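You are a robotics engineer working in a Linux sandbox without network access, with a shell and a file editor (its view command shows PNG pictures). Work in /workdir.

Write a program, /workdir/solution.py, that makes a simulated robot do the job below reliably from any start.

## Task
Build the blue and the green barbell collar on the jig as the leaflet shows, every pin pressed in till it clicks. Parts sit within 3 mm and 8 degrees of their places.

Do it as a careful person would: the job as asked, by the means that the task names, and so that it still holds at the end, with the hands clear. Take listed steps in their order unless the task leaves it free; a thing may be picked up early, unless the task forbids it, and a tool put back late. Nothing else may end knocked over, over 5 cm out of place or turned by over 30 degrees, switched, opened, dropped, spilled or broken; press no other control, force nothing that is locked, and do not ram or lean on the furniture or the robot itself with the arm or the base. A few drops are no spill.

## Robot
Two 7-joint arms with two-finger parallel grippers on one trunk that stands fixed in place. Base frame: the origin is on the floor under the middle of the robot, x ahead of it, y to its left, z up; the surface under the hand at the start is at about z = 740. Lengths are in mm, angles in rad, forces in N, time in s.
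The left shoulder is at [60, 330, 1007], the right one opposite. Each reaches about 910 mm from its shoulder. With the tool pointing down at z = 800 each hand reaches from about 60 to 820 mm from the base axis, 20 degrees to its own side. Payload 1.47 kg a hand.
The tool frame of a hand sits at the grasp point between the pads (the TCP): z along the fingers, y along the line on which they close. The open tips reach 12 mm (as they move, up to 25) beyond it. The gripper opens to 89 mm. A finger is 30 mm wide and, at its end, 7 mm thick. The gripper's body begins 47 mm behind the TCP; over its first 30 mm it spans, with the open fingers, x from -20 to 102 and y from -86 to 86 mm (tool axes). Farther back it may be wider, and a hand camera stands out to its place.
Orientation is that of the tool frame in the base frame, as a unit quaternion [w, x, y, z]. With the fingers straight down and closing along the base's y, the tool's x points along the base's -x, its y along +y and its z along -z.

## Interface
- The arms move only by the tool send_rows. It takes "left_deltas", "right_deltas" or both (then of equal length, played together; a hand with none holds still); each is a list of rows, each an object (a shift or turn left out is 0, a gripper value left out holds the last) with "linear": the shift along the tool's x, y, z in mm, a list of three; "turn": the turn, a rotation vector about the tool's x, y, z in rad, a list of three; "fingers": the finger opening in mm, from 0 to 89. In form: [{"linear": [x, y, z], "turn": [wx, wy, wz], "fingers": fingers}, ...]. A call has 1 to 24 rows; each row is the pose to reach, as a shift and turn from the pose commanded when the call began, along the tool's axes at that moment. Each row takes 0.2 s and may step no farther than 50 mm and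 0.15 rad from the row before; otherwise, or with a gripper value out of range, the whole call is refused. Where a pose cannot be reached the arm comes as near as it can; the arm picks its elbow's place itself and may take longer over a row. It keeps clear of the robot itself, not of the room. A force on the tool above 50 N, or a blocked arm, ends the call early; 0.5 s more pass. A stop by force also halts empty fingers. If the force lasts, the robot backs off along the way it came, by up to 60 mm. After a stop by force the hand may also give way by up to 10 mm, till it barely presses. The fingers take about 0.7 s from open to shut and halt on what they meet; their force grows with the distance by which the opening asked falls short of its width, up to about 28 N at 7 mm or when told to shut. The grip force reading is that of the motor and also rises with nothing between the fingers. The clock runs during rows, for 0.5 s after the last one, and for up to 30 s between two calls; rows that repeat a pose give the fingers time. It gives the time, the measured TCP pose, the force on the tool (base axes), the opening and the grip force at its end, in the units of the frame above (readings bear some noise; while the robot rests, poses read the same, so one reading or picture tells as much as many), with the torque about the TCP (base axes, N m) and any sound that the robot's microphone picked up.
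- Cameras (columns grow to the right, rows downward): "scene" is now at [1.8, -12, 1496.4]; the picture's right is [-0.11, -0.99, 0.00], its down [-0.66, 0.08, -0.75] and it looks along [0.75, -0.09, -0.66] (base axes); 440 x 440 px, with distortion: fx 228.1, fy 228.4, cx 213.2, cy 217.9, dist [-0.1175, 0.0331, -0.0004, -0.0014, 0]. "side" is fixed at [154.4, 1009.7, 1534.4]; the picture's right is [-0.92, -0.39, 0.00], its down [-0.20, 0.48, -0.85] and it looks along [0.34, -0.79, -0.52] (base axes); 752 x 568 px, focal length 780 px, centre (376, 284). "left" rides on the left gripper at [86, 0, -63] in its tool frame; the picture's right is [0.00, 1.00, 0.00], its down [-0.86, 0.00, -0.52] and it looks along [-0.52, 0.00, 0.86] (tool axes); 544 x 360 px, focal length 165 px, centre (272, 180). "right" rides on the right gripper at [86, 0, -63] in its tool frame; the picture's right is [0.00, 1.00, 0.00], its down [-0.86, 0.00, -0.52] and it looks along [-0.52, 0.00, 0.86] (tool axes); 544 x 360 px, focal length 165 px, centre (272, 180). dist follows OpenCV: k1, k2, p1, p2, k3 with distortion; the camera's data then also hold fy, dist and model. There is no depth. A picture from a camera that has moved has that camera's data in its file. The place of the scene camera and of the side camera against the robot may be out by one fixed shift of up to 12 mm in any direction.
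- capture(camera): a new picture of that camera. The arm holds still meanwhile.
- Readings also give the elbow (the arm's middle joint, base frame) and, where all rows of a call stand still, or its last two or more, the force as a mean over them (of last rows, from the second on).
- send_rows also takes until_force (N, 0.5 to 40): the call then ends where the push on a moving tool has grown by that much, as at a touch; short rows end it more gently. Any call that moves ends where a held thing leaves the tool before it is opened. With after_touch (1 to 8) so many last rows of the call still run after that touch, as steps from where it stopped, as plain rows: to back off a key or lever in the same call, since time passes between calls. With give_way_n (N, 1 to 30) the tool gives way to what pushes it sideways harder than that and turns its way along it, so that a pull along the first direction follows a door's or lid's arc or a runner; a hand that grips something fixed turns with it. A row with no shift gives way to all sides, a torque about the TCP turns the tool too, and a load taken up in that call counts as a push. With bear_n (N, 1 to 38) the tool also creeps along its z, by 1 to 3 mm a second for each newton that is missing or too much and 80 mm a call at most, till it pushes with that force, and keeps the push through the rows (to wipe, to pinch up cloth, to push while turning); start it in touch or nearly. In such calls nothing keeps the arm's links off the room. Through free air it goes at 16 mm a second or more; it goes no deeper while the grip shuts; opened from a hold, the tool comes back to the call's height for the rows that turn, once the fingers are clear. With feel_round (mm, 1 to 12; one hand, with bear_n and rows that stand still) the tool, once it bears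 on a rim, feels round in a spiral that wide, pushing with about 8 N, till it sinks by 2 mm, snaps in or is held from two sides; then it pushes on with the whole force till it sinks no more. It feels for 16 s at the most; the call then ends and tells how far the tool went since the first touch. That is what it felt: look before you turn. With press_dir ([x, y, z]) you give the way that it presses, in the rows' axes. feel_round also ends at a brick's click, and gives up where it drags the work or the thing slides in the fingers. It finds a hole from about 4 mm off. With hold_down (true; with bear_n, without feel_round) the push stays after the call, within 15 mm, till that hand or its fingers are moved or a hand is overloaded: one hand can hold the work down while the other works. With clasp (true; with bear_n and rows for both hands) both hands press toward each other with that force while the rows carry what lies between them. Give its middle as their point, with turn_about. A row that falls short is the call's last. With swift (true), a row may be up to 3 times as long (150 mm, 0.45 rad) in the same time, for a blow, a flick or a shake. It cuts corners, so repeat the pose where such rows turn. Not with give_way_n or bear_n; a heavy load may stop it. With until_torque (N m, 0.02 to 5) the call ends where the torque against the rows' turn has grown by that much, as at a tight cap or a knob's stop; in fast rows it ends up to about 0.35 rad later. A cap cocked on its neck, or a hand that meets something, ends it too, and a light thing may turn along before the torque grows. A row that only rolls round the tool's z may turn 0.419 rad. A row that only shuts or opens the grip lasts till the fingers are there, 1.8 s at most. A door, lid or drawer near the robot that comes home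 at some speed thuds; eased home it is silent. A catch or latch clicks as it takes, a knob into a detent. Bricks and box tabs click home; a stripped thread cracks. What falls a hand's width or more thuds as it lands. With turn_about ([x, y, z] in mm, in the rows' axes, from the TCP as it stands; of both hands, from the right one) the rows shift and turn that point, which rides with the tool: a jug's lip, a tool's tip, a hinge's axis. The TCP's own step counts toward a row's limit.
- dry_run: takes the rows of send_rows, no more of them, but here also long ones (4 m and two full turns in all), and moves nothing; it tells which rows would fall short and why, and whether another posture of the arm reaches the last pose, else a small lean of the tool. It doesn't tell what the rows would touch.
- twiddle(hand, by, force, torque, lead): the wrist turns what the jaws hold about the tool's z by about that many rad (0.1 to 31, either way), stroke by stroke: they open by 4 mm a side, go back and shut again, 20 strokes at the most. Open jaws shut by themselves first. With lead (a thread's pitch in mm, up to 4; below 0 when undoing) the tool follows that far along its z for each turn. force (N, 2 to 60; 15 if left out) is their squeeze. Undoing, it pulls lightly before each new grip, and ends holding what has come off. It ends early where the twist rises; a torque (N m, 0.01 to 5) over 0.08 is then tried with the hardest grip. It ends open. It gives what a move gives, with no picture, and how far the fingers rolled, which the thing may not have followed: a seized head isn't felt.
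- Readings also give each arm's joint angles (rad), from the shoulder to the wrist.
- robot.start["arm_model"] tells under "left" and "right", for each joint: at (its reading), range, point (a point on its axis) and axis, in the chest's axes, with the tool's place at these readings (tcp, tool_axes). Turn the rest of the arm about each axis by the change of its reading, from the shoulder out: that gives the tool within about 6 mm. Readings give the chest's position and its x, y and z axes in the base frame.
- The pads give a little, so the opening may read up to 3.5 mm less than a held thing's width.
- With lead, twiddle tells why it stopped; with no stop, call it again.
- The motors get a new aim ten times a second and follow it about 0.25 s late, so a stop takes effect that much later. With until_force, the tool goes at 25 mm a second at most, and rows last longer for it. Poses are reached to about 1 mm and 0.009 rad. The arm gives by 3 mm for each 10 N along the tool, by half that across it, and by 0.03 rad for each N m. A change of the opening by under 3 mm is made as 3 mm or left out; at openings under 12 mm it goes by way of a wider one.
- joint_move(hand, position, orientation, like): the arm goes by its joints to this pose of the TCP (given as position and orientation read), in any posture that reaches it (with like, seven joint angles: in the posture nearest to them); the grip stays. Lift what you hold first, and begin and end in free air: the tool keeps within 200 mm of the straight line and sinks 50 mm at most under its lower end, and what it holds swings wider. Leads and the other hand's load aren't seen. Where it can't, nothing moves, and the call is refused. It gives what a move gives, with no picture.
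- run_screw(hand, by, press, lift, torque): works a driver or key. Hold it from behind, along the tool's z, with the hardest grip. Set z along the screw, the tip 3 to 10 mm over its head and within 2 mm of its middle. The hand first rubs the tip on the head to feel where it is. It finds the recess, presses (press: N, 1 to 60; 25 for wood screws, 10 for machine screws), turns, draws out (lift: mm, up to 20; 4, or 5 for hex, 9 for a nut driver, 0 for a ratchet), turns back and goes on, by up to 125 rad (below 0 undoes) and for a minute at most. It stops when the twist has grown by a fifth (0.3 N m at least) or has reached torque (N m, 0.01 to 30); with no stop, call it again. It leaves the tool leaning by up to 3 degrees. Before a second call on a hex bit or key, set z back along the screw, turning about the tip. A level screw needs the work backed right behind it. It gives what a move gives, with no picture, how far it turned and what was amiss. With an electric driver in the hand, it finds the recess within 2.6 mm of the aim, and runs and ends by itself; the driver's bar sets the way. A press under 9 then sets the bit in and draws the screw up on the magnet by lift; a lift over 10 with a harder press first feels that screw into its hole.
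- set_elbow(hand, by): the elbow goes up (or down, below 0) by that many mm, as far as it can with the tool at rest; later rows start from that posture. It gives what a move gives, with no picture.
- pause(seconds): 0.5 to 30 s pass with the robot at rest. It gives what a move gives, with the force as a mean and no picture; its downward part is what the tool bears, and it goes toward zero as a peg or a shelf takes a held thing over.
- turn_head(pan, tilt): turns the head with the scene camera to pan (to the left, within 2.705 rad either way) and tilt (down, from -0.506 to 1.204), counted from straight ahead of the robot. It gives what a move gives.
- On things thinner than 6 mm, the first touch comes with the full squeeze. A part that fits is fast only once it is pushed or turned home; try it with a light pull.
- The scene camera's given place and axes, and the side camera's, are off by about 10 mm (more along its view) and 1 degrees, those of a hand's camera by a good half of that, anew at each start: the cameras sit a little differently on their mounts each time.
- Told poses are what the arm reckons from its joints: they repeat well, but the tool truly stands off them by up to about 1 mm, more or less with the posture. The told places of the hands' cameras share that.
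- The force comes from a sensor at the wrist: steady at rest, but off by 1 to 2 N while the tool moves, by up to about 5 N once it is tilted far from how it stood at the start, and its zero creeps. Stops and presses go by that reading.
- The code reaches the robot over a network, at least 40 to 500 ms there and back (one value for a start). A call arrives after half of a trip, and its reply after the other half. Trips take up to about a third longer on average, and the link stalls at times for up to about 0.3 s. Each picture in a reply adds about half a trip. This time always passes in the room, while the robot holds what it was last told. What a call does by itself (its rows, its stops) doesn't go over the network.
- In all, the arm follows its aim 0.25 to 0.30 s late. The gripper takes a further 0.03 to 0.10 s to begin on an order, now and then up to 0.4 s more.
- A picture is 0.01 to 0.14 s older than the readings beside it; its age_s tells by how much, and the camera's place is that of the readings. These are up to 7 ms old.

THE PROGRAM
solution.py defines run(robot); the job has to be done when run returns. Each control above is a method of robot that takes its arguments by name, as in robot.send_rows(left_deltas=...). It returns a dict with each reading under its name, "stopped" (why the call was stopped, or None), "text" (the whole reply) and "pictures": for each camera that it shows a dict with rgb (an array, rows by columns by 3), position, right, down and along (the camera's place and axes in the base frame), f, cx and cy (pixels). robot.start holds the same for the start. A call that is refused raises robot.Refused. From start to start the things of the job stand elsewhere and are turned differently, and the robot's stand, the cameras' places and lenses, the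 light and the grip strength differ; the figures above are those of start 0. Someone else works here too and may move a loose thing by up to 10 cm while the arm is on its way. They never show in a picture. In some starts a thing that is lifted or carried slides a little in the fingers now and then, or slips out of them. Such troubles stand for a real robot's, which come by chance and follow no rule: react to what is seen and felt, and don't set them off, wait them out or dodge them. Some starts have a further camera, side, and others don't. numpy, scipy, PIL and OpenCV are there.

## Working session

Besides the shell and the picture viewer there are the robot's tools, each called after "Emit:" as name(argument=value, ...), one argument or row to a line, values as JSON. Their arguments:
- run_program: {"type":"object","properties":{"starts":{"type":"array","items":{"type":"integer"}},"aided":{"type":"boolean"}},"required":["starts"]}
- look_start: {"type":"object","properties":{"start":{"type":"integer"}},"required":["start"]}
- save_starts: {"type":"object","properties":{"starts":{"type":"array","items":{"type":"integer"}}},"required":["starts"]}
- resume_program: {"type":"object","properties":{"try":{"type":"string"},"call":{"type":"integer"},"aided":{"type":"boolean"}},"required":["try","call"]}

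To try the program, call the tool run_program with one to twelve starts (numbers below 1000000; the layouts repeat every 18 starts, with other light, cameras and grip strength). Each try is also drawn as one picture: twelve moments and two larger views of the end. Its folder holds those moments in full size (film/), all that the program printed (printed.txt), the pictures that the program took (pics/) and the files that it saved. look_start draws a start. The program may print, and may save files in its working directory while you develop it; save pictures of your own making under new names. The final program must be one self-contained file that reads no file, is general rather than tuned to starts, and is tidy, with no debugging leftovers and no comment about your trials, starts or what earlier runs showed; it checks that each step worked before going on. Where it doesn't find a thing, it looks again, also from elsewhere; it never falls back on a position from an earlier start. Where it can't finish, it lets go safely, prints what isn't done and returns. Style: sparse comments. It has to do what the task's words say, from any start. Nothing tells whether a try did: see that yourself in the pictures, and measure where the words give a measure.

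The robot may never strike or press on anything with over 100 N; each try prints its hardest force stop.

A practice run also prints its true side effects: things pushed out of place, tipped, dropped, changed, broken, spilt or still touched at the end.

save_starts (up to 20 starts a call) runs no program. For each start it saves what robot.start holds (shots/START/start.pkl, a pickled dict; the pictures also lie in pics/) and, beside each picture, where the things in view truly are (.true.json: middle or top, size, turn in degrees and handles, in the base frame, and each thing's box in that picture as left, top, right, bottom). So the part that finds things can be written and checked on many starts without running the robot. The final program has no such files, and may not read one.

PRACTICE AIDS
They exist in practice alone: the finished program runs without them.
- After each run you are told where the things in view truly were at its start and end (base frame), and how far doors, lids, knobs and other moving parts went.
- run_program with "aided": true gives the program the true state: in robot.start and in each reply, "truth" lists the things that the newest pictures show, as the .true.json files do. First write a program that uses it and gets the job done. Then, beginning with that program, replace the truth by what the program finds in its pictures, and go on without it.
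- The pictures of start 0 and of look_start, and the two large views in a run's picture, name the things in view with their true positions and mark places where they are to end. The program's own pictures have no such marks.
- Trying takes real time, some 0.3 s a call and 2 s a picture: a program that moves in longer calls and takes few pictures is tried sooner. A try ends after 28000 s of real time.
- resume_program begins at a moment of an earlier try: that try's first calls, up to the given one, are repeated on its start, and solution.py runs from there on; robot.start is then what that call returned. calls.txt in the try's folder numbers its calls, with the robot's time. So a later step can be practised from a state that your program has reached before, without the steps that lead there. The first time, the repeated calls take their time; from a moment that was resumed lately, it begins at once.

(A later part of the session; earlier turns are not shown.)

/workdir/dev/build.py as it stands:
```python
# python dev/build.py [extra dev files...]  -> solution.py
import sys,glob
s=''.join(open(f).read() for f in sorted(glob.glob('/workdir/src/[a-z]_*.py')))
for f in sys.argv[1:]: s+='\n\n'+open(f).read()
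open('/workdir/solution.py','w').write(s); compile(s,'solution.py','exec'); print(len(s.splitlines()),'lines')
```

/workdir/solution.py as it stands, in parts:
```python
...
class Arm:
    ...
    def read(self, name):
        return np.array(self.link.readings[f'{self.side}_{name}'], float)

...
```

```bash
cd /workdir && cat src/g_plan.py src/h_scout.py
```

```text
# ---------------------------------------------------------------- grips and plans

Grip = namedtuple('Grip', 'tool width cost')
Plan = namedtuple('Plan', 'cost arm grip opening goal final')
Sweep = namedtuple('Sweep', 'cost arm tool way')
CROWDING = {-1: np.inf, 0: 7, 1: 3.5, 2: 1.7, 3: .7, 4.5: .2, 6: 0}


def pinches(corner, along, width, lean, cost):
    """The two grips that close across a level direction, leaning towards it, with the fingers' lowest corner there."""
    way = np.sin(lean) * along - np.cos(lean) * Z
    place = corner + 16 * (np.cos(lean) * along + np.sin(lean) * Z) - fingertip(width) * way
    for closing in (np.cross(Z, along), np.cross(along, Z)):
        yield Grip(frame(np.c_[np.cross(closing, way), closing, way], place), width, cost)


def spread_below(depth, lean):
    """From where to where, seen from their lowest corner, leaning fingers touch a wall that they overlap by depth."""
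    return 1 - depth * np.tan(lean), min(31 * np.cos(lean), depth / (np.tan(lean) + 1e-6))


def jaw_grips(kind):
    for aside, (low, lean), way in itertools.product(
            (0, 7, -7, 14, -14, 21, -21), ((23.5, 0), (23.5, 8), (23.5, 15), (23.5, 21), (14, 15), (14, 28), (14, 38)), (1, -1)):
        first, last = spread_below(TOP - low, rad(lean))
        inner = np.sqrt(BORE ** 2 - ((last - first) / 2) ** 2)
        out = np.r_[polar(1, SLOTS[kind] + aside), 0]
        along = way * np.cross(Z, out)
        if lean or way > 0:
            yield from pinches(out * (inner + RIM) / 2 - along * (first + last) / 2 + low * Z, along, RIM - inner, rad(lean),
                               lean / 12 + (aside / 10) ** 2 + (low < 20))


def lever_grips():
    for lean, way in itertools.product((0, 8, 15, 22, 30, 38), (1, -1)):
        if lean == 0 and way < 0:
            continue
        low = 8.5 - lean / 7
        first, last = spread_below(HALF - low, rad(lean))
        out = np.r_[unit(HANDLE[3] - HANDLE[2]), 0]
        for beyond in (1, 3, 5):
            corner = np.r_[HANDLE[2], low] + out * (beyond - first if way > 0 else beyond + last)
            yield from pinches(corner, way * out, 9.1, rad(lean), lean / 10 + beyond / 4)
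        for degrees in range(-45, 61, 15):
            out = np.r_[polar(1, degrees), 0]
            yield from pinches(np.r_[EYE, low] + out * (-4 - first if way > 0 else last - 4), way * out, 17, rad(lean), 3 + lean / 10)


def pad_grips():
    for lean, way in ((0, 1), (10, 1), (10, -1), (18, 1), (18, -1)):
        yield from pinches(np.array([-way * 15 * np.cos(rad(lean)), 1, 29 - lean / 5]), way * X, 8, rad(lean), lean / 8)


def pin_grips():
    """Grips on a lying pin. Those on its head that lean towards its tip can stand it upright."""
    lying, grips = RESTS['pin'][0], []
    head = moved(lying, HEAD / 2 * Z)
    for lean, way in [(lean, 1) for lean in (0, 10, 20, 24, 28, 32, 42, 47, 52)] + [(lean, -1) for lean in (0, 10, 20, 30, 40)]:
        inset = (head[2] - .4) * np.tan(rad(45 - lean))
        for farther in (0, 11, -5) if lean == 0 else (0,):
            corner = np.array([head[0] - way * (inset + farther), 0, .4])
            grips += pinches(corner, way * X, 11.8, rad(lean), min(abs(lean - 24), abs(lean - 47) + 8, 16) / 8 + (farther < 0))
    for lean, way, x in ((0, 1, 4), (0, 1, 12), (0, 1, 19), (20, 1, 10), (35, 1, 16), (35, -1, 20)):
        grips += pinches(np.array([x, 0, .4]), way * X, 5.7, rad(lean), 2 + x / 12)
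    return [grip._replace(tool=inv(lying) @ grip.tool) for grip in grips]


def clear_grips(kind, grips):
    """Those grips whose fingers meet nothing of the thing before they are shut on it."""
    return [grip for grip in grips
            if not any(SOLIDS[kind].holds(moved(grip.tool, finger_points(grip.width + more))).any() for more in (2.5, 8))]


GRIPS = {kind: clear_grips(kind, grips) for kind, grips in
         [(kind, jaw_grips(kind)) for kind in JAWS] + [('lever', lever_grips()), ('pad', pad_grips()), ('pin', pin_grips())]}


class Task:
    """One part to fit. It hovers over one of its alike goals and comes in from aside.

    A pin or a pad is let go 'proud' mm above its goal in the part of the 'base' task, and then pressed home."""

    def __init__(self, name, kind, colour, goals, hover, aside=0 * X, proud=0, base=None):
        self.name, self.kind, self.colour, self.goals = name, kind, colour, goals
        self.hover, self.aside, self.proud, self.base = hover, aside, proud, base
        self.thing, self.done = None, False

    def true_to_base(self, goal):
        """The goal, shifted as far as its base stands off."""
        if self.base is None:
            return goal
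        return frame(goal[:3, :3], moved(self.base.thing.pose @ inv(self.base.goals[0]), goal[:3, 3]))


def list_tasks(jig):
    """The leaflet's steps, each for the blue collar on the left boss and the green one on the right."""
    collars = {'blue': jig.pose @ shift(-70 * X), 'green': jig.pose @ shift(70 * X)}
    parts, pins, pads = {}, [], []
    for kind, level, hover, aside in (('hinge jaw', 0, 30, (0, 0)), ('catch jaw', 0, 47, (-1, -1.7)),
                                      ('lever jaw', 0, 47, (1, -1.7)), ('lever', 19.3, 28, (0, -1.5))):
        for colour, pose in collars.items():
            parts[colour, kind] = Task(f'{kind} of the {colour} collar', kind, 'red' if kind == 'lever' else colour,
                                       [pose @ shift(level * Z)], hover, pose[:3, :2] @ aside)
    for colour, pose in collars.items():
        for kind, hole, level in (('lever', EYE, 38.8), ('catch jaw', KNUCKLES[0], TOP), ('lever jaw', KNUCKLES[1], TOP)):
            goals = [pose @ flat(*hole, level, rad(degrees)) for degrees in range(0, 360, 10)]
            pins.append(Task(f'pin of the {colour} {kind}', 'pin', 'steel', goals, 39, proud=14, base=parts[colour, kind]))
        for kind, degrees in SLOTS.items():
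            goal = pose @ turn(rad(degrees - 90) * Z) @ shift(28.8 * Y)
            pads.append(Task(f'pad of the {colour} {kind}', 'pad', 'black', [goal], 46, -.7 * goal[:3, 1], 16, parts[colour, kind]))
    return list(parts.values()) + pins + pads


def effort(arm, tool, lift=45):
    """How hard it is for the arm to reach the pose from above."""
    if tool[2, 2] > -.4:
        return np.inf
    return max(arm.strain(tool), arm.strain(shift(lift * Z) @ tool)) + max(0, -arm.sign * tool[1, 3] - 180) / 50


def shunned(arm, tool, failures):
    """A cost for coming near the poses in which that arm has failed."""
    return sum(8 * np.exp(-(norm((tool - pose)[:3] * (30, 30, 30, 1)) / 18) ** 2) for who, pose in failures if who is arm)


class Planner:
    """Chooses the arm and the grip that take a thing to its goal, if need be by way of a free place on the table."""

    def __init__(self, bench, arms, task, thing, failures):
        self.bench, self.task, self.thing, self.failures = bench, task, thing, failures
        self.around, self.without = bench.relief(), bench.relief(thing)
        self.firm = bench.relief(*[other for other in bench.loose if other.kind == 'pin' and other is not thing])
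        choices = list(itertools.product(arms, GRIPS[thing.kind]))
        self.choices = [(arm, grip, self.fittings(arm, grip)) for arm, grip in choices]
        self.picks = [self.pick_cost(arm, grip) for arm, grip in choices]

    def put_cost(self, arm, grip, pose):
        tool = pose @ grip.tool
        cost = effort(arm, tool)
        return cost if cost == np.inf else cost + CROWDING[self.without.room(tool, grip.width + 6)] / 2

    def pick_cost(self, arm, grip):
        """The cost of taking the thing so, and the opening for it. Pins nearby may be nudged."""
        tool = self.thing.pose @ grip.tool
        cost = effort(arm, tool) + grip.cost
        if cost == np.inf:
            return cost, 0
        return min((cost + (grip.width + 16 - opening) / 8
                    + min(CROWDING[self.around.room(tool, opening)], CROWDING[self.firm.room(tool, opening)] + 4), opening)
                   for opening in grip.width + np.array([16, 12, 8]))

    def fittings(self, arm, grip):
        """The goals that the grip can take the thing to, with their costs."""
        costs = [self.put_cost(arm, grip, shift(self.task.proud * Z) @ goal) for goal in self.task.goals]
        return [(cost, goal, True) for cost, goal in zip(costs, self.task.goals) if cost < np.inf]

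    def free_places(self):
        """Poses on the table with room all round from which the thing can go on to its goal, with their costs."""
        bench, solid, spots, chosen, places = self.bench, self.thing.solid, [], [], []
        room = cv2.distanceTransform(np.uint8(self.without.fine < bench.table + 1), cv2.DIST_L2, 5)
        for x, y in lattice(range(-340, 341, 20), range(-200, 101, 20)):
            spot = bench.spot(x, y)
            free = min(room[self.without.cells(spot)], y - bench.FRONT - 20, *[norm(spot - hint) - 25 for hint in bench.hints])
            if free > solid.radius + 12:
                cost = max(0, solid.radius + 50 - free) / 10 + norm(spot - self.thing.middle) / 200 + abs(spot[0] - 520) / 150
                spots.append((cost, x > 0, spot))
        onward = sorted(((grip.cost + min(cost for cost, _, _ in fittings), arm, grip)
                         for arm, grip, fittings in self.choices if fittings), key=lambda option: option[0])[:16]
        for cost, side, spot in sorted(spots, key=lambda option: option[0]):
            if all(norm(spot - other) > 70 for _, other in chosen) and sum(side == other for other, _ in chosen) < 3:
                chosen.append((side, spot))
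                for degrees in range(0, 360, 30):
                    pose = turn(rad(degrees) * Z) @ RESTS[self.thing.kind][0]
                    pose = shift(spot - moved(pose, solid.middle) * (1, 1, 0)) @ pose
                    more = min([extra + self.put_cost(arm, grip, pose) for extra, arm, grip in onward] + [50])
                    places.append((4 + cost + more, pose))
        return places

    def stagings(self, arm, grip):
        return [(cost + self.put_cost(arm, grip, pose), pose, False) for cost, pose in self.free_places]

    def plans(self, cost, arm, grip, opening, deliveries):
        return [Plan(cost + more + shunned(arm, pose @ grip.tool, self.failures), arm, grip, opening, pose, final)
                for more, pose, final in deliveries if cost + more < np.inf]

    def plan(self):
        """The best way to take the thing from where it lies."""
        picks = sorted(((cost + shunned(arm, self.thing.pose @ grip.tool, self.failures), arm, grip, opening, fittings)
                        for (cost, opening), (arm, grip, fittings) in zip(self.picks, self.choices)), key=lambda pick: pick[0])
        plans = [plan for pick in picks for plan in self.plans(*pick)]
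        if all(plan.cost > 7 for plan in plans):
            plans += [plan for cost, arm, grip, opening, _ in picks[:8]
                      for plan in self.plans(cost, arm, grip, opening, self.stagings(arm, grip))]
        return min(plans, key=lambda plan: plan.cost, default=None)

    def deliver(self, arm, misses):
        """The best place for the thing as it now sits in the fingers, after so many misses at its goal."""
        grip = Grip(inv(arm.held), arm.width, 0)
        plans = self.plans(2.5 * misses, arm, grip, 0, self.fittings(arm, grip))
        if all(plan.cost > 5 for plan in plans):
            plans += self.plans(0, arm, grip, 0, self.stagings(arm, grip))
        return min(plans, key=lambda plan: plan.cost, default=None)


def plan_sweep(bench, arms, pin, failures):
    """A straight push with the shut fingertips that takes a pin out of a tight or far place."""
    level = pin.pose[2, 3] - RESTS['pin'][0][2, 3]
    relief = bench.relief(*[thing for thing in bench.loose if thing.kind == 'pin'])
    room = cv2.distanceTransform(np.uint8(relief.fine < level + 2), cv2.DIST_L2, 5)
    head, body = moved(pin.pose, HEAD / 2 * Z), moved(pin.pose, pin.solid.hull)
    lengths, tips, pushes, sweeps = np.arange(0, 260, 4), lattice(np.linspace(-15, 15, 9), (-7, 7), [0]), [], []
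    for degrees, aside in lattice(range(0, 360, 15), range(-14, 15, 2)):
        axes = (bench.jig.pose @ turn(rad(degrees) * Z))[:3, :3]
        way = axes[:, 1]
        path = np.r_[head[:2], level] + aside * axes[:, 0] + way * (((body - head) @ way).min() - 16 + lengths[:, None])
        margin = np.minimum.accumulate(room[relief.cells(path[:, None] + tips @ axes.T)].min(1))
        ahead = path + 22 * way
        free = np.minimum(room[relief.cells(ahead)], moved(inv(bench.jig.pose), ahead)[:, 1] - bench.FRONT - 40)
        far = np.min([norm((ahead - arm.shoulder)[:, :2], axis=1) for arm in arms], 0)
        costs = lengths / 70 + 5 / (margin + .1) + (48 - free).clip(0) / 5 + (far - 640).clip(0) / 20 + abs(aside) / 8
        costs[(margin < 1.9) | (lengths < 30)] = np.inf
        pushes.append((costs.min(), frame(axes, path[0]), way * lengths[costs.argmin()]))
    pushes = [push for push in sorted(pushes, key=lambda push: push[0])[:40] if push[0] < np.inf]
    for (cost, start, way), arm, yaw, lean in itertools.product(pushes, arms, (0, np.pi), rad([0, 15, -15, 28, -28])):
        tool = shift((1 + 7 * abs(np.sin(lean))) * Z) @ start @ turn(yaw * Z) @ turn(lean * X) @ DOWN @ shift(-fingertip(0) * Z)
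        cost += 4 * abs(lean) + max(effort(arm, tool), effort(arm, shift(way) @ tool)) + shunned(arm, tool, failures)
        sweeps.append(Sweep(8 + cost, arm, tool, way))
    for sweep in sorted(sweeps, key=lambda sweep: sweep.cost):
        if sweep.cost < np.inf and all(relief.room(shift(share * sweep.way) @ sweep.tool, 0) >= 0 for share in (0, .3, .6, 1)):
            return sweep
    return None


# ---------------------------------------------------------------- the job

# Where a camera looks (to its own side and ahead of the jig's middle), from how far, and its yaw and pitch in degrees.
JIG_VIEWS = ((60, -70, 250, 40, 0), (70, -40, 200, 110, 20), (0, -110, 220, 180, -10), (40, -130, 200, 250, 20),
             (20, -60, 210, 320, 0), (70, -10, 170, 260, 10), (60, -100, 200, 100, -15))
TABLE_VIEWS = ((80, 60, 230, 35, 5), (290, 110, 230, 35, 0), (310, -40, 210, 60, 15), (290, -190, 210, 60, 15),
               (80, -220, 210, 60, 15))


class Scout:
    """Moves the hands over the table and finds out what lies where."""

    def __init__(self, robot):
        self.link = Link(robot)
        self.arms = [Arm(self.link, side) for side in ('left', 'right')]
        self.bench, self.last = None, None

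    def way_through(self, arm, poses, gaps):
        """Stances that take the hand, with these openings and the thing that it holds, over the table through the poses."""
        points = [BODY] + [finger_points(gap)[::3] for gap in gaps]
        if arm.load:
            points.append(moved(arm.held, arm.load.solid.points[::3]))
        chain, relief = arm.stances(poses), self.bench.relief()
        return chain[:1] + [stance for leg in zip(chain, chain[1:])
                            for stance in relief.route(arm, leg, np.vstack(points), self.bench.table + 36)[1:]]

    @staticmethod
    def follow(arm, way, fingers, rest):
        for leg, (start, end) in enumerate(zip(way, way[1:]), 2):
            if leg == len(way) or norm((end - start) * (1, 1, 1, 50, 50, 50)) > 1:
                stopped = arm.run([start, end], fingers if leg > 2 else None, rest * (leg == len(way)), 35 if arm.load else 45)
                if stopped:
                    raise Setback(stopped)

    def park(self, arm):
        """Takes the hand out of the way and gives the arm its usual posture."""
        if not arm.waits:
            with contextlib.suppress(Setback):
                self.follow(arm, self.way_through(arm, [arm.waiting], [arm.gap]), None, 0)
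            if arm.pose[2, 3] > self.bench.table + 110:
                arm.unfold()

    def can_reach(self, arm, poses, gaps, sink=0):
        """Whether the arm can go through the poses and then that far down, if need be from its usual posture."""
        self.park(self.arms[arm is self.arms[0]])
        for _ in range(2):
            way = self.way_through(arm, poses, gaps)
            if arm.reaches(way + [way[-1] - np.r_[sink * Z, 0 * Z]]):
                return True
            if arm.waits:
                break
            self.park(arm)
        return False

    def travel(self, arm, pose, fingers=None, rest=0, sink=0):
        gaps = [arm.gap] + [fingers] * (fingers is not None)
        if not self.can_reach(arm, [pose], gaps, sink):
            raise OutOfReach(f'the {arm.side} arm does not reach there')
        self.follow(arm, self.way_through(arm, [pose], gaps), fingers, rest)

    def look_at(self, arm, target, distance, yaw, pitch):
        """A view of the target from about that side (0 degrees: from the shoulder), if the arm can take one."""
        relief, options = self.bench.relief(), []
        for farther, tilt, swerve in lattice((0, 15, 35, 60), (0, 8, -8, 16, -16, 28, -28), (0, 25, -25, 60, -60)):
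            pose = gaze(target, distance + farther, rad(bearing(target - arm.shoulder) + arm.sign * (yaw + swerve)), rad(pitch + tilt))
            options.append((farther / 25 + abs(tilt) / 8 + abs(swerve) / 25 + arm.strain(pose), pose))
        poses = (pose for cost, pose in sorted(options, key=lambda option: option[0])
                 if cost < np.inf and relief.above(moved(pose, np.vstack([BODY, finger_points(89)]))) > 16)
        for pose in itertools.islice(poses, 0, 30, 6):
            with contextlib.suppress(Setback):
                self.travel(arm, pose, 89, rest=2)
                return [arm.look()]
        return []

    def tour(self, arm, stops):
        return [view for x, y, *sight in stops for view in self.look_at(arm, self.bench.spot(-arm.sign * x, y), *sight)]

    def find_jig(self, views):
        stances = [flat(0, 0, 740 + PLATE, rad(degrees - 90)) for degrees in range(-21, 22, 3)]
        score, pose = max((match([view], EdgeCue(), SOLIDS['jig'], stances, np.array([600, -50]), 250, 4)[0] for view in views),
                          key=lambda found: found[0])
        if score < .33:
            raise Setback('the jig is not in sight')
        self.bench = Bench(pose)

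    def calibrate(self, arm):
        """Finds how the camera sits on the hand, from views of the jig and a touch of its boss."""
        bench, views = self.bench, self.tour(arm, JIG_VIEWS)
        jig, rack, trials = bench.jig, bench.rack, []
        for height in range(-20, 21, 5):
            arm.mount = shift(height * Z) @ CAMERA
            found = [match([view], EdgeCue(), jig.solid, [jig.pose], jig.middle, 45, 3)[0] for view in views]
            trials.append((sum(score for score, _ in found), height, found))
        _, height, found = max(trials)
        system = np.vstack([np.c_[np.eye(2), -view.tool[:2, :2]] for view in views])
        x, y, *sideways = np.linalg.lstsq(system, np.concatenate([pose[:2, 3] for _, pose in found]))[0]
        arm.mount, step = shift((*sideways, height)) @ CAMERA, shift((x - jig.pose[0, 3], y - jig.pose[1, 3], 0))
        jig.pose, rack.pose = step @ jig.pose, step @ rack.pose
        self.fit_mount(arm, views, 5, (8, 8, 6, 4, 3, 2))
        boss = moved(jig.pose, np.array([-arm.sign * 70, 0, BOSS_TOP + fingertip(0) + 8]))
        pose = min((flat(*boss, rad(yaw)) @ DOWN for yaw in range(0, 360, 30)), key=arm.strain)
        self.travel(arm, pose, 0)
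        arm.settle(pose, .6)
        left = arm.feel(-16 * Z, 4, 2)
        LOG('touch', arm.side, left, jig.pose[:3, 3], arm.pose[:3, 3])
        error = arm.pose[2, 3] - fingertip(0) - BOSS_TOP - jig.pose[2, 3]
        arm.move(shift(20 * Z) @ arm.pose)
        jig.pose, rack.pose = shift(error * Z) @ jig.pose, shift(error * Z) @ rack.pose
        self.fit_mount(arm, views, 1e-3, (4, 3, 2, 2))
        return views

    def fit_mount(self, arm, views, height_spread, reaches):
        jig, rack = self.bench.jig, self.bench.rack
        mount, jig_pose, rack_pose = arm.mount, jig.pose, rack.pose

        def put(numbers):
            arm.mount = mount @ about(0 * X, numbers[:6])
            jig.pose = jig_pose @ flat(*numbers[6:10])
            rack.pose = rack_pose @ flat(*numbers[10:12], numbers[8], numbers[12])
        spread = [8, 8, 8, .02, .02, .02, 10, 10, height_spread, .05, 10, 10, .05]
        share, _ = adjust(put, spread, list(itertools.product(views, (jig, rack))), [jig, rack], reaches)
        LOG('mount', arm.side, share, arm.mount[:3, 3] - CAMERA[:3, 3], jig.pose[:3, 3])
        if share < .5:
            raise Setback(f'the {arm.side} camera could not be calibrated')

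    def prepare(self):
        """Finds the jig, calibrates both cameras on it and surveys the table."""
        views = [View(arm, self.link.readings['pictures'][arm.side], arm.gap) for arm in self.arms]
        self.find_jig(views)
        bench, places = self.bench, []
        for arm in self.arms[::-1]:
            arm.unfold()
        for arm in self.arms:
            views += self.calibrate(arm) + self.tour(arm, TABLE_VIEWS)
            places.append(bench.jig.pose[:3, 3])
        self.arms[0].offset = places[1] - places[0]
        bench.find_leaflet(views[:2] + [bench.best_views(views[2:], bench.spot(x, 130), 60, 1)[0] for x in (-110, 110)])
        bench.loose += [Thing('pad', 'black', bench.rack.pose @ shift(((k - 2.5) * PITCH, -.6, 0))) for k in range(6)]
        bench.discover(views)
        bench.hints = [spot for clearness, spot in bench.glints(views)[:8] if clearness > .55]

    # ------------------------------------------------------------ finding a part

    def nearest_arm(self, point):
        return min(self.arms, key=lambda arm: norm(point - arm.shoulder) + 60 * arm.waits)

    def close_up(self, spot):
        """Looks closely at a place where a pin may lie, and notes the pins there."""
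        bench, arm = self.bench, self.nearest_arm(spot)
        views = [view for yaw in (60, 170) for view in self.look_at(arm, spot, 100, yaw, 0)]
        bench.loose = [thing for thing in bench.loose if thing.kind != 'pin' or norm(thing.middle - spot) > 15]
        others = [hint for hint in bench.hints if norm(hint - spot) < 55]
        bench.hints = [hint for hint in bench.hints if norm(hint - spot) >= 55]
        for place in [spot] + others if views else []:
            if all(norm(thing.middle - place) > 22 for thing in bench.loose if thing.kind == 'pin'):
                pin = bench.identify_pin(views, place)
                bench.loose += [pin] if pin else []

    def search(self, task, round_):
        """Looks for the task's part: first near where one was last, then all over the table, then from other sides."""
        bench = self.bench
        if round_ == 0 and self.last is not None:
            arm = self.nearest_arm(self.last)
            views = [view for yaw in (50, 180, 300) for view in self.look_at(arm, np.r_[self.last[:2], bench.table], 230, yaw, 0)]
        else:
            stops = [(x, y, distance, yaw + 120 * (round_ > 1), pitch) for x, y, distance, yaw, pitch in TABLE_VIEWS + JIG_VIEWS[1:4]]
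            views = [view for arm in sorted(self.arms, key=lambda arm: arm.waits) for view in self.tour(arm, stops)]
        bench.discover(views)
        if task.kind == 'pin':
            glints = bench.glints(views)[:8] + bench.glints(views, True)[:3 * (round_ != 1)]
            LOG('glints', [(round(float(c), 2), spot[:2].round()) for c, spot in glints])
            bench.hints = [spot for clearness, spot in glints if clearness > .55 - .1 * round_]

    def find(self, task):
        bench = self.bench
        for round_ in range(4):
            while task.kind == 'pin' and bench.hints and not any(thing.kind == 'pin' for thing in bench.loose):
                self.close_up(bench.hints.pop(0))
            things = [thing for thing in bench.loose if (thing.kind, thing.colour) == (task.kind, task.colour)]
            if things:
                return min(things, key=lambda thing: norm(thing.middle - task.goals[0][:3, 3]))
            if round_ < 3:
                self.search(task, round_)
        raise Deadlock('its part is nowhere to be seen')
```

```bash
cd /workdir && cat src/i_job.py; cat dev/log.py dev/lg.sh dev/show.py
```

```text
# ---------------------------------------------------------------- building

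# Where a pin's or a pad's tip is tried in turn, from the aim: along the fingers' faces and across them.
PROBES = {'pin': sorted(lattice(np.arange(-3, 4) * 2.3, (0, 2, -2)), key=lambda offset: norm(offset * (1, 1.5)))[:17],
          'pad': sorted(lattice((0, 1.8, -1.8, 3.6, -3.6), (0, 1, -1)), key=lambda offset: norm(offset * (1, 1.5)))[:11]}


class Builder(Scout):
    """Takes the parts to their places."""

    def __init__(self, robot):
        super().__init__(robot)
        self.tasks, self.failures, self.planner, self.misses = [], [], None, 0

    def relocate(self, view, thing):
        """Fits a loose thing to the view from above it."""
        bench = self.bench
        if thing.colour in KINDS:
            share, count = fit_pose(thing, [view], bench.things, (5, 4, 3, 2, 2), (3, 3, 1e-3, 1e-5, 1e-5, .1))
            there = share > .7 or share > .45 and bench.agreement(thing, [view]) > .5
        else:
            before = thing.middle
            share, count = fit_pose(thing, [view], bench.things, (4, 3, 2, 2), (1.5, 1.5, 1e-3, 1e-5, 1e-5, .04))
            LOG('   support', support(thing, [view], bench.things), thing.middle - before)
            there = support(thing, [view], bench.things)[0] > .22
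        LOG('relocate', thing.kind, share, count, thing.middle, SHOW(view, [thing], 'pick'))
        if not there:
            bench.loose.remove(thing)
            bench.hints += [thing.middle] * (thing.kind == 'pin')
        bench.refresh(view)
        if thing not in bench.loose:
            raise Setback(f'the {thing.kind} is no longer where it was')

    @staticmethod
    def descend(arm, tool, to_ground):
        """Feels its way down to the pose, or to just above the ground that is expected there."""
        arm.settle(shift(25 * Z) @ tool, .8)
        arm.feel(-17 * Z, 4)
        if (arm.pose - tool)[2, 3] > 11:
            raise Setback('the fingers met something on the way down')
        arm.settle(shift(8 * Z) @ tool, .4)
        arm.feel(-(12 if to_ground else 8) * Z, 3, 2.5)
        LOG('   descend', (arm.pose - tool)[:3, 3])
        if (arm.pose - tool)[2, 3] > 2:
            raise Setback('the fingers met something on the way down')
        if to_ground:
            arm.move(shift(.6 * Z) @ arm.pose)

    def pick(self, plan, thing):
        arm, grip, bench = plan.arm, plan.grip, self.bench
        self.travel(arm, shift((25 if thing.kind == 'pin' else 45) * Z) @ thing.pose @ grip.tool, plan.opening, rest=2)
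        self.relocate(arm.look(), thing)
        tool = thing.pose @ grip.tool
        self.failures.append((arm, tool))
        if bench.relief(*[other for other in bench.loose if other.kind == 'pin']).room(tool, plan.opening) < 0:
            raise Setback('the fingers have no room')
        bench.loose.remove(thing)
        bench.hints += [thing.middle] * (thing.kind == 'pin')
        self.descend(arm, tool, thing.kind == 'pin')
        arm.width = arm.grip(0)
        LOG('grip', thing.kind, 'gap', arm.width, 'width', grip.width, 'miss', (arm.pose - tool)[:3, 3], arm.read('force'))
        if not -4 < arm.width - grip.width < 2.5:
            arm.grip(plan.opening)
            raise Setback(f'the fingers did not get the {thing.kind}')
        bench.hints = [hint for hint in bench.hints if norm(hint - thing.middle) > 1]
        self.failures.pop()
        arm.load, arm.held = thing, inv(frame(tool[:3, :3], arm.pose[:3, 3])) @ thing.pose
        arm.held[1, 3] = inv(grip.tool)[1, 3]
        arm.move(shift(20 * Z) @ arm.pose, stride=12)

    def sweep(self, sweep, pin):
        arm, bench = sweep.arm, self.bench
        self.failures.append((arm, sweep.tool))
        self.travel(arm, shift(25 * Z) @ sweep.tool, 0, sink=25)
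        self.descend(arm, sweep.tool, True)
        arm.move(shift(.5 * Z) @ arm.pose)
        left = arm.feel(sweep.way, 7)
        LOG('swept', norm(sweep.way), left, SHOW(arm.look(), [pin], 'swept'))
        self.last = moved(arm.pose, fingertip(0) * Z) + 20 * unit(sweep.way)
        bench.loose.remove(pin)
        bench.hints.insert(0, self.last)
        arm.move(shift(35 * Z - 6 * unit(sweep.way)) @ arm.pose)

    def inspect(self, arm, task):
        """Sees where the hand is over the jig, how the thing sits in the fingers and how its base stands."""
        if not arm.holds:
            raise Setback(f'the {arm.load.kind} has slipped')
        thing, view, fits = arm.load, arm.look(), []
        thing.pose = view.tool @ arm.held
        anchored = self.bench.anchor(view, [thing])
        arm.trust(view)
        if task.base:
            r = fit_pose(task.base.thing, [view], self.bench.things + [thing], (3, 2, 2), (.7, .7, .5, .005, .005, .015))
            LOG('   base', r, task.base.thing.middle - moved(task.base.goals[0], task.base.thing.solid.middle), np.degrees(turn_of(task.base.thing.pose @ inv(task.base.goals[0]))))
        if thing.colour in KINDS:
            spread, good, slides = (2, .7, 1.5, .02, .05, .04), .75, lattice((0, 4, -4), [0], (0, 4), [0], (0, .15, -.15), [0])
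        else:
            spread, good, slides = (1, .5, 1, .01, .02, .01), .55, np.outer((0, 3, -3, 6, -6), np.r_[arm.held[:3, 2], 0 * Z])
        for slide in slides:
            guess = about(18 * Z, slide) @ arm.held

            def put(motion):
                thing.pose = view.tool @ about(18 * Z, motion) @ guess
            share, count = adjust(put, spread, [(view, thing)], self.bench.things, (5, 4, 3, 2, 2))
            fits.append((share - .05 * bool(fits), inv(view.tool) @ thing.pose))
            if fits[0][0] > good:
                break
        share, held = max(fits, key=lambda fit: fit[0])
        change, arm.held = held @ inv(arm.held), held
        thing.pose = view.tool @ held
        LOG('inspect', thing.kind, 'anchor %.2f %d' % anchored, view.slip, 'held %.2f %d' % (share, count), len(fits), moved(change, 18 * Z) - 18 * Z, np.degrees(turn_of(change)), SHOW(view, [thing, self.bench.jig] + self.bench.fitted, 'held'))

    @staticmethod
    def release(arm):
        thing, arm.load = arm.load, None
        thing.pose = arm.pose @ arm.held
        arm.grip(arm.width + 9)
        arm.feel(20 * Z, 8)
        arm.move(shift(35 * Z) @ arm.pose, rest=2)
        return thing

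    def put_down(self, arm, pose):
        self.travel(arm, shift(12 * Z) @ pose @ inv(arm.held), sink=12)
        self.last = arm.pose[:3, 3]
        short = arm.feel(-16 * Z, 3, 2.5)
        LOG('put down', short - 4)
        thing = self.release(arm)
        thing.pose = pose
        if thing.kind == 'pin':
            self.bench.hints.insert(0, thing.middle)
        else:
            self.bench.loose.append(thing)

    @staticmethod
    def lower(arm, goal, force):
        """Brings the held thing down to the pose, feeling its way. Returns by how much it stays above."""
        arm.feel((goal @ inv(arm.held) - arm.pose)[:3, 3], force, 3.5)
        return (arm.pose @ arm.held - goal)[2, 3]

    def seat(self, arm, task, goal):
        """Sets a jaw or a lever on its pegs or its lug."""
        hover = shift(task.aside + task.hover * Z) @ goal
        self.travel(arm, hover @ inv(arm.held), rest=2, sink=task.hover)
        self.inspect(arm, task)
        arm.settle(hover @ inv(arm.held))
        if self.lower(arm, shift(task.aside + 9 * Z) @ goal, 4) > 2:
            raise Setback('it met something on the way down')
        arm.settle(shift(9 * Z) @ goal @ inv(arm.held))
        above = self.lower(arm, shift(-3 * Z) @ goal, 5) - 3
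        LOG('seat', above, (inv(goal) @ arm.pose @ arm.held)[:3, 3], arm.read('force'))
        if above > 2.5:
            raise Setback('it does not go down into its place')
        thing = self.release(arm)
        view = arm.look()
        self.bench.anchor(view, [thing])
        thing.pose = goal
        share, count = fit_pose(thing, [view], self.bench.things, (4, 3, 2, 2), (2, 2, 1, .02, .02, .05))
        off = norm(moved(thing.pose, thing.solid.hull) - moved(goal, thing.solid.hull), axis=1).max()
        LOG('placed', share, count, off, thing.middle - moved(goal, thing.solid.middle), np.degrees(turn_of(inv(goal) @ thing.pose)), SHOW(view, [thing], 'placed'))
        self.last = thing.middle
        if share < .55:
            raise Setback('it is not where it was put')
        if off > 3.5:
            self.bench.loose.append(thing)
            raise Setback('it does not sit right')
        self.bench.fitted.append(thing)
        task.thing, task.done = thing, True

    def probe(self, arm, task, goal):
        """Tries the aim and then the places around it till the held pin or pad goes in."""
        across = unit(arm.pose[:3, 1] * (1, 1, 0))
        along, entry, height = np.cross(across, Z), task.hover - 6, task.hover
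        for offset in PROBES[task.kind]:
            aim = shift(task.aside + offset @ np.array([along, across])) @ goal
            arm.settle(shift(height * Z) @ aim @ inv(arm.held))
            proud = task.proud + self.lower(arm, shift(task.proud * Z) @ aim, 5)
            LOG('probe', offset, proud, (inv(goal) @ arm.pose @ arm.held)[:3, 3], arm.read('force'))
            if not arm.holds:
                raise Setback(f'the {task.kind} has slipped')
            if proud < entry - 6.5 and (proud > task.proud + 1 or norm(offset) < 2.5):
                return
            height = max(proud, entry) + 2.5
            arm.move(shift((height - proud) * Z) @ arm.pose, stride=8)
        raise Setback('it does not find its way in')

    def start(self, arm, task, goal):
        """Starts a pin in its hole or a pad in its dovetail."""
        self.travel(arm, shift(task.aside + task.hover * Z) @ goal @ inv(arm.held), rest=2, sink=task.hover - task.proud)
        self.inspect(arm, task)
        self.probe(arm, task, task.true_to_base(goal))
        task.thing = self.release(arm)
        self.bench.fitted.append(task.thing)
        view = arm.look()
        LOG('started', support(task.thing, [view], self.bench.things), SHOW(view, [task.thing], 'started'))

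    def fingertips_to(self, points, yaws, left_out, high):
        """Brings the shut fingertips of the handier arm that high over the first of the points. Returns arm and pose."""
        relief, options = self.bench.relief(left_out), []
        for arm, yaw in itertools.product(self.arms, yaws):
            poses = [flat(*point + fingertip(0) * Z, rad(yaw)) @ DOWN for point in points]
            if all(relief.above(moved(pose, BODY)) > 6 for pose in poses):
                here, there = arm.stances(poses[:1])
                options.append((effort(arm, poses[0]) + arm.waits + abs(there[5] - here[5]) / 5, arm, poses[0]))
        for cost, arm, pose in sorted(options, key=lambda option: option[0])[:8]:
            if cost < np.inf and self.can_reach(arm, [shift(high * Z) @ pose], [arm.gap, 0], high):
                self.travel(arm, shift(high * Z) @ pose, 0)
                arm.settle(shift(high * Z) @ pose, .6)
                return arm, pose
        raise Setback('no arm reaches there')

    def press(self, task):
        """Pushes the started pin or pad home with the shut fingertips."""
        thing, goal = task.thing, task.true_to_base(task.goals[0])
        top, high = moved(goal, np.array([0, thing.kind == 'pad', thing.solid.high[2]])), thing.pose[2, 3] - goal[2, 3] + 8
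        yaws = range(0, 360, 15) if thing.kind == 'pin' else bearing(goal[:3, 0]) + np.array([0, 180])
        arm, pose = self.fingertips_to([top], yaws, thing, high)
        clicks = self.link.clicks
        arm.feel(-(high + 2) * Z, 3)
        proud = (arm.pose - pose)[2, 3]
        LOG('touch', (arm.pose - pose)[:3, 3])
        proud -= arm.press(proud + 3, 40 if thing.kind == 'pin' else 36)
        arm.move(shift(30 * Z) @ arm.pose, rest=1)
        thing.pose = shift(max(proud, 0) * Z) @ goal
        LOG('pressed', proud, self.link.clicks - clicks, SHOW(arm.look(), [thing], 'pressed'))
        task.done = self.link.clicks > clicks or thing.kind == 'pad' and proud < 1.5
        if not task.done:
            raise Setback('it does not go home')

    def survey_collar(self, tasks):
        """Fits a collar's jaws and lever to two views of it. Returns how far each stands from its place."""
        bench, centre = self.bench, tasks[0].goals[0][:3, 3] + 30 * Z
        arm = self.nearest_arm(centre)
        views = [view for yaw in (60, 160) for view in self.look_at(arm, centre, 135, yaw, 0)]
        for view in views:
            bench.anchor(view, [])
        offs = []
        for task in tasks:
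            thing = task.thing
            share, _ = fit_pose(thing, views, bench.things, (6, 4, 3, 2, 2), (2, 2, 1, .01, .01, .1))
            off = norm(moved(thing.pose, thing.solid.hull) - moved(task.goals[0], thing.solid.hull), axis=1).max()
            offs.append(off if share > .5 else np.inf)
            LOG('collar', task.name, share, off, thing.middle - moved(task.goals[0], thing.solid.middle), np.degrees(turn_of(inv(task.goals[0]) @ thing.pose)))
        LOG(SHOW(views[0], [task.thing for task in tasks] + bench.fitted, 'collar'))
        return offs

    def close_lever(self, task):
        """Swings a pinned lever back onto its post by its handle."""
        out = np.r_[unit(HANDLE[3] - HANDLE[2]), 0]
        spot = np.r_[HANDLE[2], 7] + 6 * out + 11.5 * np.cross(Z, out)
        start, end = moved(task.thing.pose, spot + 5 * np.cross(Z, out)), moved(task.goals[0], spot)
        yaws = bearing(task.goals[0][:3, :3] @ out) + np.array([0, 180])
        arm, pose = self.fingertips_to([start, end], yaws, task.thing, 22)
        if arm.feel(-22 * Z, 3) > 4:
            raise Setback('the fingers met something beside the lever')
        way = (end - arm.pose[:3, 3]) * (1, 1, 0)
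        left = arm.feel(way, 2, 1.5)
        LOG('close lever', way, left)
        arm.move(shift(-3 * unit(way)) @ arm.pose)
        arm.move(shift(45 * Z) @ arm.pose)

    def finish(self):
        """Checks both collars; a lever that has swung out on its pin is closed."""
        for tasks in (self.tasks[0:8:2], self.tasks[1:8:2]):
            for _ in range(4):
                offs = self.survey_collar(tasks)
                if not 2.5 < offs[-1] < np.inf:
                    break
                try:
                    self.close_lever(tasks[-1])
                except Setback:
                    self.recover()

    def recover(self):
        """Notes a thing that has slipped from the fingers, and gets the hands clear."""
        for arm in self.arms:
            if arm.load and not arm.holds:
                LOG('LOST', arm.load.kind, arm.pose[:3, 3], arm.gap, SHOW(arm.look(), [arm.load], 'lost'))
                self.last, arm.load = arm.pose[:3, 3], None
            if arm.pose[2, 3] < self.bench.table + 110:
                arm.run(arm.stances([shift(35 * Z) @ arm.pose]), stride=5, until_force=15)

    def choose(self, planner):
        """The best plan that the arm can follow, or a sweep if that serves a pin better."""
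        task, thing = planner.task, planner.thing
        for _ in range(12):
            plan = planner.plan()
            if thing.kind == 'pin' and (plan is None or plan.cost > 9):
                sweep = plan_sweep(self.bench, self.arms, thing, self.failures)
                if sweep and (plan is None or sweep.cost < plan.cost):
                    return sweep
            if plan is None:
                break
            arm, tools = plan.arm, [thing.pose @ plan.grip.tool, shift(task.proud * plan.final * Z) @ plan.goal @ plan.grip.tool]
            above = [shift(40 * Z) @ tool for tool in tools]
            if not self.can_reach(arm, above[:1], [arm.gap], 40):
                self.failures.append((arm, tools[0]))
            elif not self.can_reach(arm, above, [arm.gap], 40):
                self.failures.append((arm, plan.goal @ plan.grip.tool))
            else:
                return plan
        raise Deadlock('no grip reaches its part')

    def fetch(self, task):
        """Finds the task's part and takes it up, or else pushes it to where it can be taken."""
        thing = self.find(task)
        self.last, self.misses = thing.middle, 0
        self.planner = Planner(self.bench, self.arms, task, thing, self.failures)
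        plan = self.choose(self.planner)
        if isinstance(plan, Sweep):
            LOG('SWEEP', plan.arm.side, plan.cost, plan.way)
            self.sweep(plan, thing)
        else:
            LOG('PLAN', task.name, plan.arm.side, plan.cost, plan.final, 'opening', plan.opening, 'lean', np.degrees(np.arccos(-(thing.pose @ plan.grip.tool)[2, 2])), np.degrees(np.arccos(-(plan.goal @ plan.grip.tool)[2, 2])))
            self.pick(plan, thing)

    def deliver(self, arm, task):
        """Takes the held part to its goal, or else to a place where it can be gripped anew."""
        plan = self.planner.deliver(arm, self.misses)
        if plan is None:
            raise Deadlock('there is no place for its part')
        LOG('deliver', plan.cost, plan.final)
        try:
            if not plan.final:
                self.put_down(arm, plan.goal)
            elif task.base:
                self.start(arm, task, plan.goal)
            else:
                self.seat(arm, task, plan.goal)
        except OutOfReach:
            self.failures.append((arm, plan.goal @ plan.grip.tool))
        except Setback:
            self.misses += 1
            raise

    def carry_out(self, task):
        self.last, self.failures = None, []
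        for _ in range(30):
            carrier = [arm for arm in self.arms if arm.load]
            try:
                if task.thing:
                    self.press(task)
                elif carrier:
                    self.deliver(carrier[0], task)
                else:
                    self.fetch(task)
            except Setback as setback:
                LOG('SETBACK', setback)
                self.recover()
            if task.done:
                return
        raise Deadlock('it went wrong too often')

    def build(self):
        self.prepare()
        self.tasks = list_tasks(self.bench.jig)
        for task in self.tasks:
            if task is self.tasks[8]:
                self.search(task, 1)
            self.carry_out(task)
        self.finish()
        for arm in self.arms:
            self.park(arm)


def run(robot):
    Builder(robot).build()
import pickle, time, traceback
np.set_printoptions(suppress=True, linewidth=200, precision=1)
_log = open('log.txt', 'w'); _t0 = time.time(); _shots = []; _links = []; _shows = []; _builders = []
def LOG(*a):
    print('%4.0f #%d' % (_links[-1].readings['clock'] if _links else 0, _links[-1].count if _links else 0), *[round(float(x), 2) if isinstance(x, (float, np.floating)) else x for x in a], file=_log, flush=True)
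def SHOW(view, things, tag):
    _shows.append((view.number, view.slip.copy(), [(t.kind, t.colour, t.pose.copy()) for t in things], tag)); return 'S%d' % (len(_shows) - 1)
_li, _lc = Link.__init__, Link.call
def _init(self, robot): _li(self, robot); _links.append(self); self.count = 0
def _call(self, control, **k):
    self.count += 1; r = _lc(self, control, **k)
    extra = [l for l in r['text'].splitlines() if not l.startswith(('left_', 'right_', 'clock', 'chest', 'head pan')) and 'as was asked' not in l and 'joints allow' not in l and l.strip()]
    if extra: LOG('   >', ' | '.join(extra)[:300])
    return r
Link.__init__, Link.call = _init, _call
_ar = Arm.reaches
def _reaches(self, chain): self.link.count += 1; return _ar(self, chain)
Arm.reaches = _reaches
_vi = View.__init__
def _view(self, arm, picture, gap):
    _vi(self, arm, picture, gap); self.number = len(_shots); _shots.append((arm.side, picture, gap))
    if self.number > 1: arm.link.count += 1
View.__init__ = _view
_bi = Builder.__init__
def _binit(self, robot): _bi(self, robot); _builders.append(self)
Builder.__init__ = _binit
_run = run
def run(robot):
    try: _run(robot)
    except Exception as e:
        LOG(traceback.format_exc()); print('FAILED', repr(e)[:100])
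    b = _builders[-1]; LOG('END real', time.time() - _t0)
    out = {'arms': {a.side: (a.mount, a.offset) for a in b.arms}, 'things': [(t.kind, t.colour, t.pose) for t in b.bench.things], 'shows': _shows}
    pickle.dump((robot.start, _shots, out), open('shots.pkl', 'wb'))
#!/bin/bash
# lg.sh RUN [from-time] [to-time] : the log without the routine lines
awk -v a=${2:-0} -v b=${3:-99999} '{ if ($1+0>=a && $1+0<=b && $2 ~ /^#/) print }' /workdir/runs/$1*/log.txt | grep -v "${X:-  push\|mount\|patch.*(\|   support\|   descend}" | sed 's/np.float64//g; s/  */ /g; s/\[ /[/g; s/ \]/]/g; s/array//g' | cut -c1-${W:-170}
# python dev/show.py RUNDIR sel [crop] ; sel = comma list of S numbers, ranges a-b or tags
exec(open('/workdir/dev/lib.py').read())
d=glob.glob('/workdir/runs/'+sys.argv[1]+'*')[0]; b,V,out=load_run(d); S=out['shows']; crop=int(sys.argv[3]) if len(sys.argv)>3 else 400; zoom=float(sys.argv[4]) if len(sys.argv)>4 else 2; ks=[]
for w in sys.argv[2].split(','):
    ks+=[k for k,s in enumerate(S) if s[3]==w] if w.isalpha() else list(range(int(w.split('-')[0]),int(w.split('-')[-1])+1))
ims=[]
for k in ks:
    n,slip,T,tag=S[k]; v=V[n]; v.slip=slip; T=[Thing(*t) for t in T]
    im=overlay(v,T if not os.environ.get('BARE') else [],zoom,crop or None,at=T[0].middle).copy(); cv2.putText(im,'S%d %s %s'%(k,tag,T[0].kind),(3,14),0,.5,(255,0,255),1); ims.append(im)
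sheet(ims,max(1,min(len(ims),1600//ims[0].shape[1])),'/workdir/v/a.png')
```

```bash
cd /workdir && python dev/build.py dev/log.py && python -c "import ast;ast.parse(open('solution.py').read())" && cp -r src bak/src_014
```

```text
1839 lines
```

Emit:
run_program(
  starts=[15,4],
)

```text
start 15: the program ran to its end; ended at 875 s after 658 calls; force stops 0; side effects: lc pin5 is still touched; picture: runs/014_start15/film.png
truly, at the start (base frame, mm): hinge jaw middle [645.0, 310.0, 760.0], turned -80.0 degrees; catch jaw middle [598.0, 211.0, 760.0], turned 114.0 degrees; lever jaw middle [539.0, 339.0, 760.0], turned -95.0 degrees; locking lever middle [383.0, 360.0, 750.0], turned -42.0 degrees; rubber pad middle [387.0, 112.0, 760.0], turned 0.0 degrees; rubber pad middle [387.0, 66.0, 760.0], turned 0.0 degrees; rubber pad middle [387.0, 20.0, 760.0], turned 0.0 degrees; hinge jaw middle [456.0, -215.0, 760.0], turned -110.0 degrees; catch jaw middle [639.0, -176.0, 760.0], turned 91.0 degrees; lever jaw middle [537.0, -279.0, 760.0], turned -156.0 degrees; locking lever middle [380.0, -345.0, 750.0], turned 144.0 degrees; rubber pad middle [387.0, -26.0, 760.0], turned 0.0 degrees; rubber pad middle [387.0, -72.0, 760.0], turned 0.0 degrees; rubber pad middle [387.0, -118.0, 760.0], turned 0.0 degrees; hinge pin middle [335.0, 26.0, 745.0], turned 24.0 degrees; hinge pin middle [504.0, 198.0, 745.0], turned 57.0 degrees
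truly, at the end (base frame, mm): hinge jaw middle [601.0, 67.0, 770.0], turned -90.0 degrees; catch jaw middle [563.0, 91.0, 770.0], turned -90.0 degrees; lever jaw middle [563.0, 44.0, 770.0], turned -90.0 degrees; locking lever middle [540.0, 85.0, 780.0], turned -91.0 degrees; rubber pad middle [387.0, 112.0, 760.0], turned 0.0 degrees; rubber pad middle [387.0, 66.0, 760.0], turned 0.0 degrees; rubber pad middle [387.0, 20.0, 760.0], turned 0.0 degrees; hinge jaw middle [601.0, -73.0, 770.0], turned -90.0 degrees; catch jaw middle [563.0, -49.0, 770.0], turned -90.0 degrees; lever jaw middle [563.0, -96.0, 770.0], turned -90.0 degrees; locking lever middle [540.0, -55.0, 780.0], turned -90.0 degrees; rubber pad middle [387.0, -26.0, 760.0], turned 0.0 degrees; rubber pad middle [387.0, -72.0, 760.0], turned 0.0 degrees; rubber pad middle [387.0, -118.0, 760.0], turned 0.0 degrees; hinge pin middle [596.0, 104.0, 778.0], turned 31.0 degrees; hinge pin middle [504.0, 198.0, 745.0], turned 57.0 degrees
FAILED Deadlock('there is no place for its part')

start 4: the program ran to its end; ended at 1200 s after 877 calls; force stops 0; side effects: lc pin3 is still touched; picture: runs/014_start4/film.png
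truly, at the start (base frame, mm): hinge jaw middle [639.0, 221.0, 760.0], turned 88.0 degrees; catch jaw middle [471.0, 181.0, 760.0], turned -73.0 degrees; lever jaw middle [636.0, 320.0, 760.0], turned 88.0 degrees; locking lever middle [421.0, 305.0, 750.0], turned 35.0 degrees; rubber pad middle [387.0, 62.0, 760.0], turned 0.0 degrees; rubber pad middle [387.0, 16.0, 760.0], turned 0.0 degrees; rubber pad middle [387.0, -30.0, 760.0], turned 0.0 degrees; hinge jaw middle [657.0, -130.0, 760.0], turned 72.0 degrees; catch jaw middle [604.0, -238.0, 760.0], turned -80.0 degrees; lever jaw middle [468.0, -336.0, 760.0], turned 7.0 degrees; locking lever middle [306.0, -357.0, 750.0], turned 105.0 degrees; rubber pad middle [387.0, -76.0, 760.0], turned 0.0 degrees; rubber pad middle [387.0, -122.0, 760.0], turned 0.0 degrees; rubber pad middle [387.0, -168.0, 760.0], turned 0.0 degrees; hinge pin middle [668.0, -35.0, 745.0], turned -31.0 degrees; hinge pin middle [356.0, 144.0, 745.0], turned -165.0 degrees
truly, at the end (base frame, mm): hinge jaw middle [601.0, 18.0, 770.0], turned -90.0 degrees; catch jaw middle [563.0, 41.0, 770.0], turned -90.0 degrees; lever jaw middle [563.0, -6.0, 770.0], turned -90.0 degrees; locking lever middle [539.0, 36.0, 780.0], turned -89.0 degrees; rubber pad middle [387.0, 62.0, 760.0], turned 0.0 degrees; rubber pad middle [387.0, 16.0, 760.0], turned 0.0 degrees; rubber pad middle [387.0, -30.0, 760.0], turned 0.0 degrees; hinge jaw middle [601.0, -123.0, 770.0], turned -90.0 degrees; catch jaw middle [563.0, -99.0, 770.0], turned -90.0 degrees; lever jaw middle [562.0, -146.0, 770.0], turned -90.0 degrees; locking lever middle [539.0, -104.0, 780.0], turned -90.0 degrees; rubber pad middle [387.0, -76.0, 760.0], turned 0.0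 degrees; rubber pad middle [387.0, -122.0, 760.0], turned 0.0 degrees; rubber pad middle [387.0, -168.0, 760.0], turned 0.0 degrees; hinge pin middle [668.0, -35.0, 745.0], turned -31.0 degrees; hinge pin middle [596.0, -19.0, 778.0], turned 85.0 degrees
FAILED Deadlock('there is no place for its part')
```

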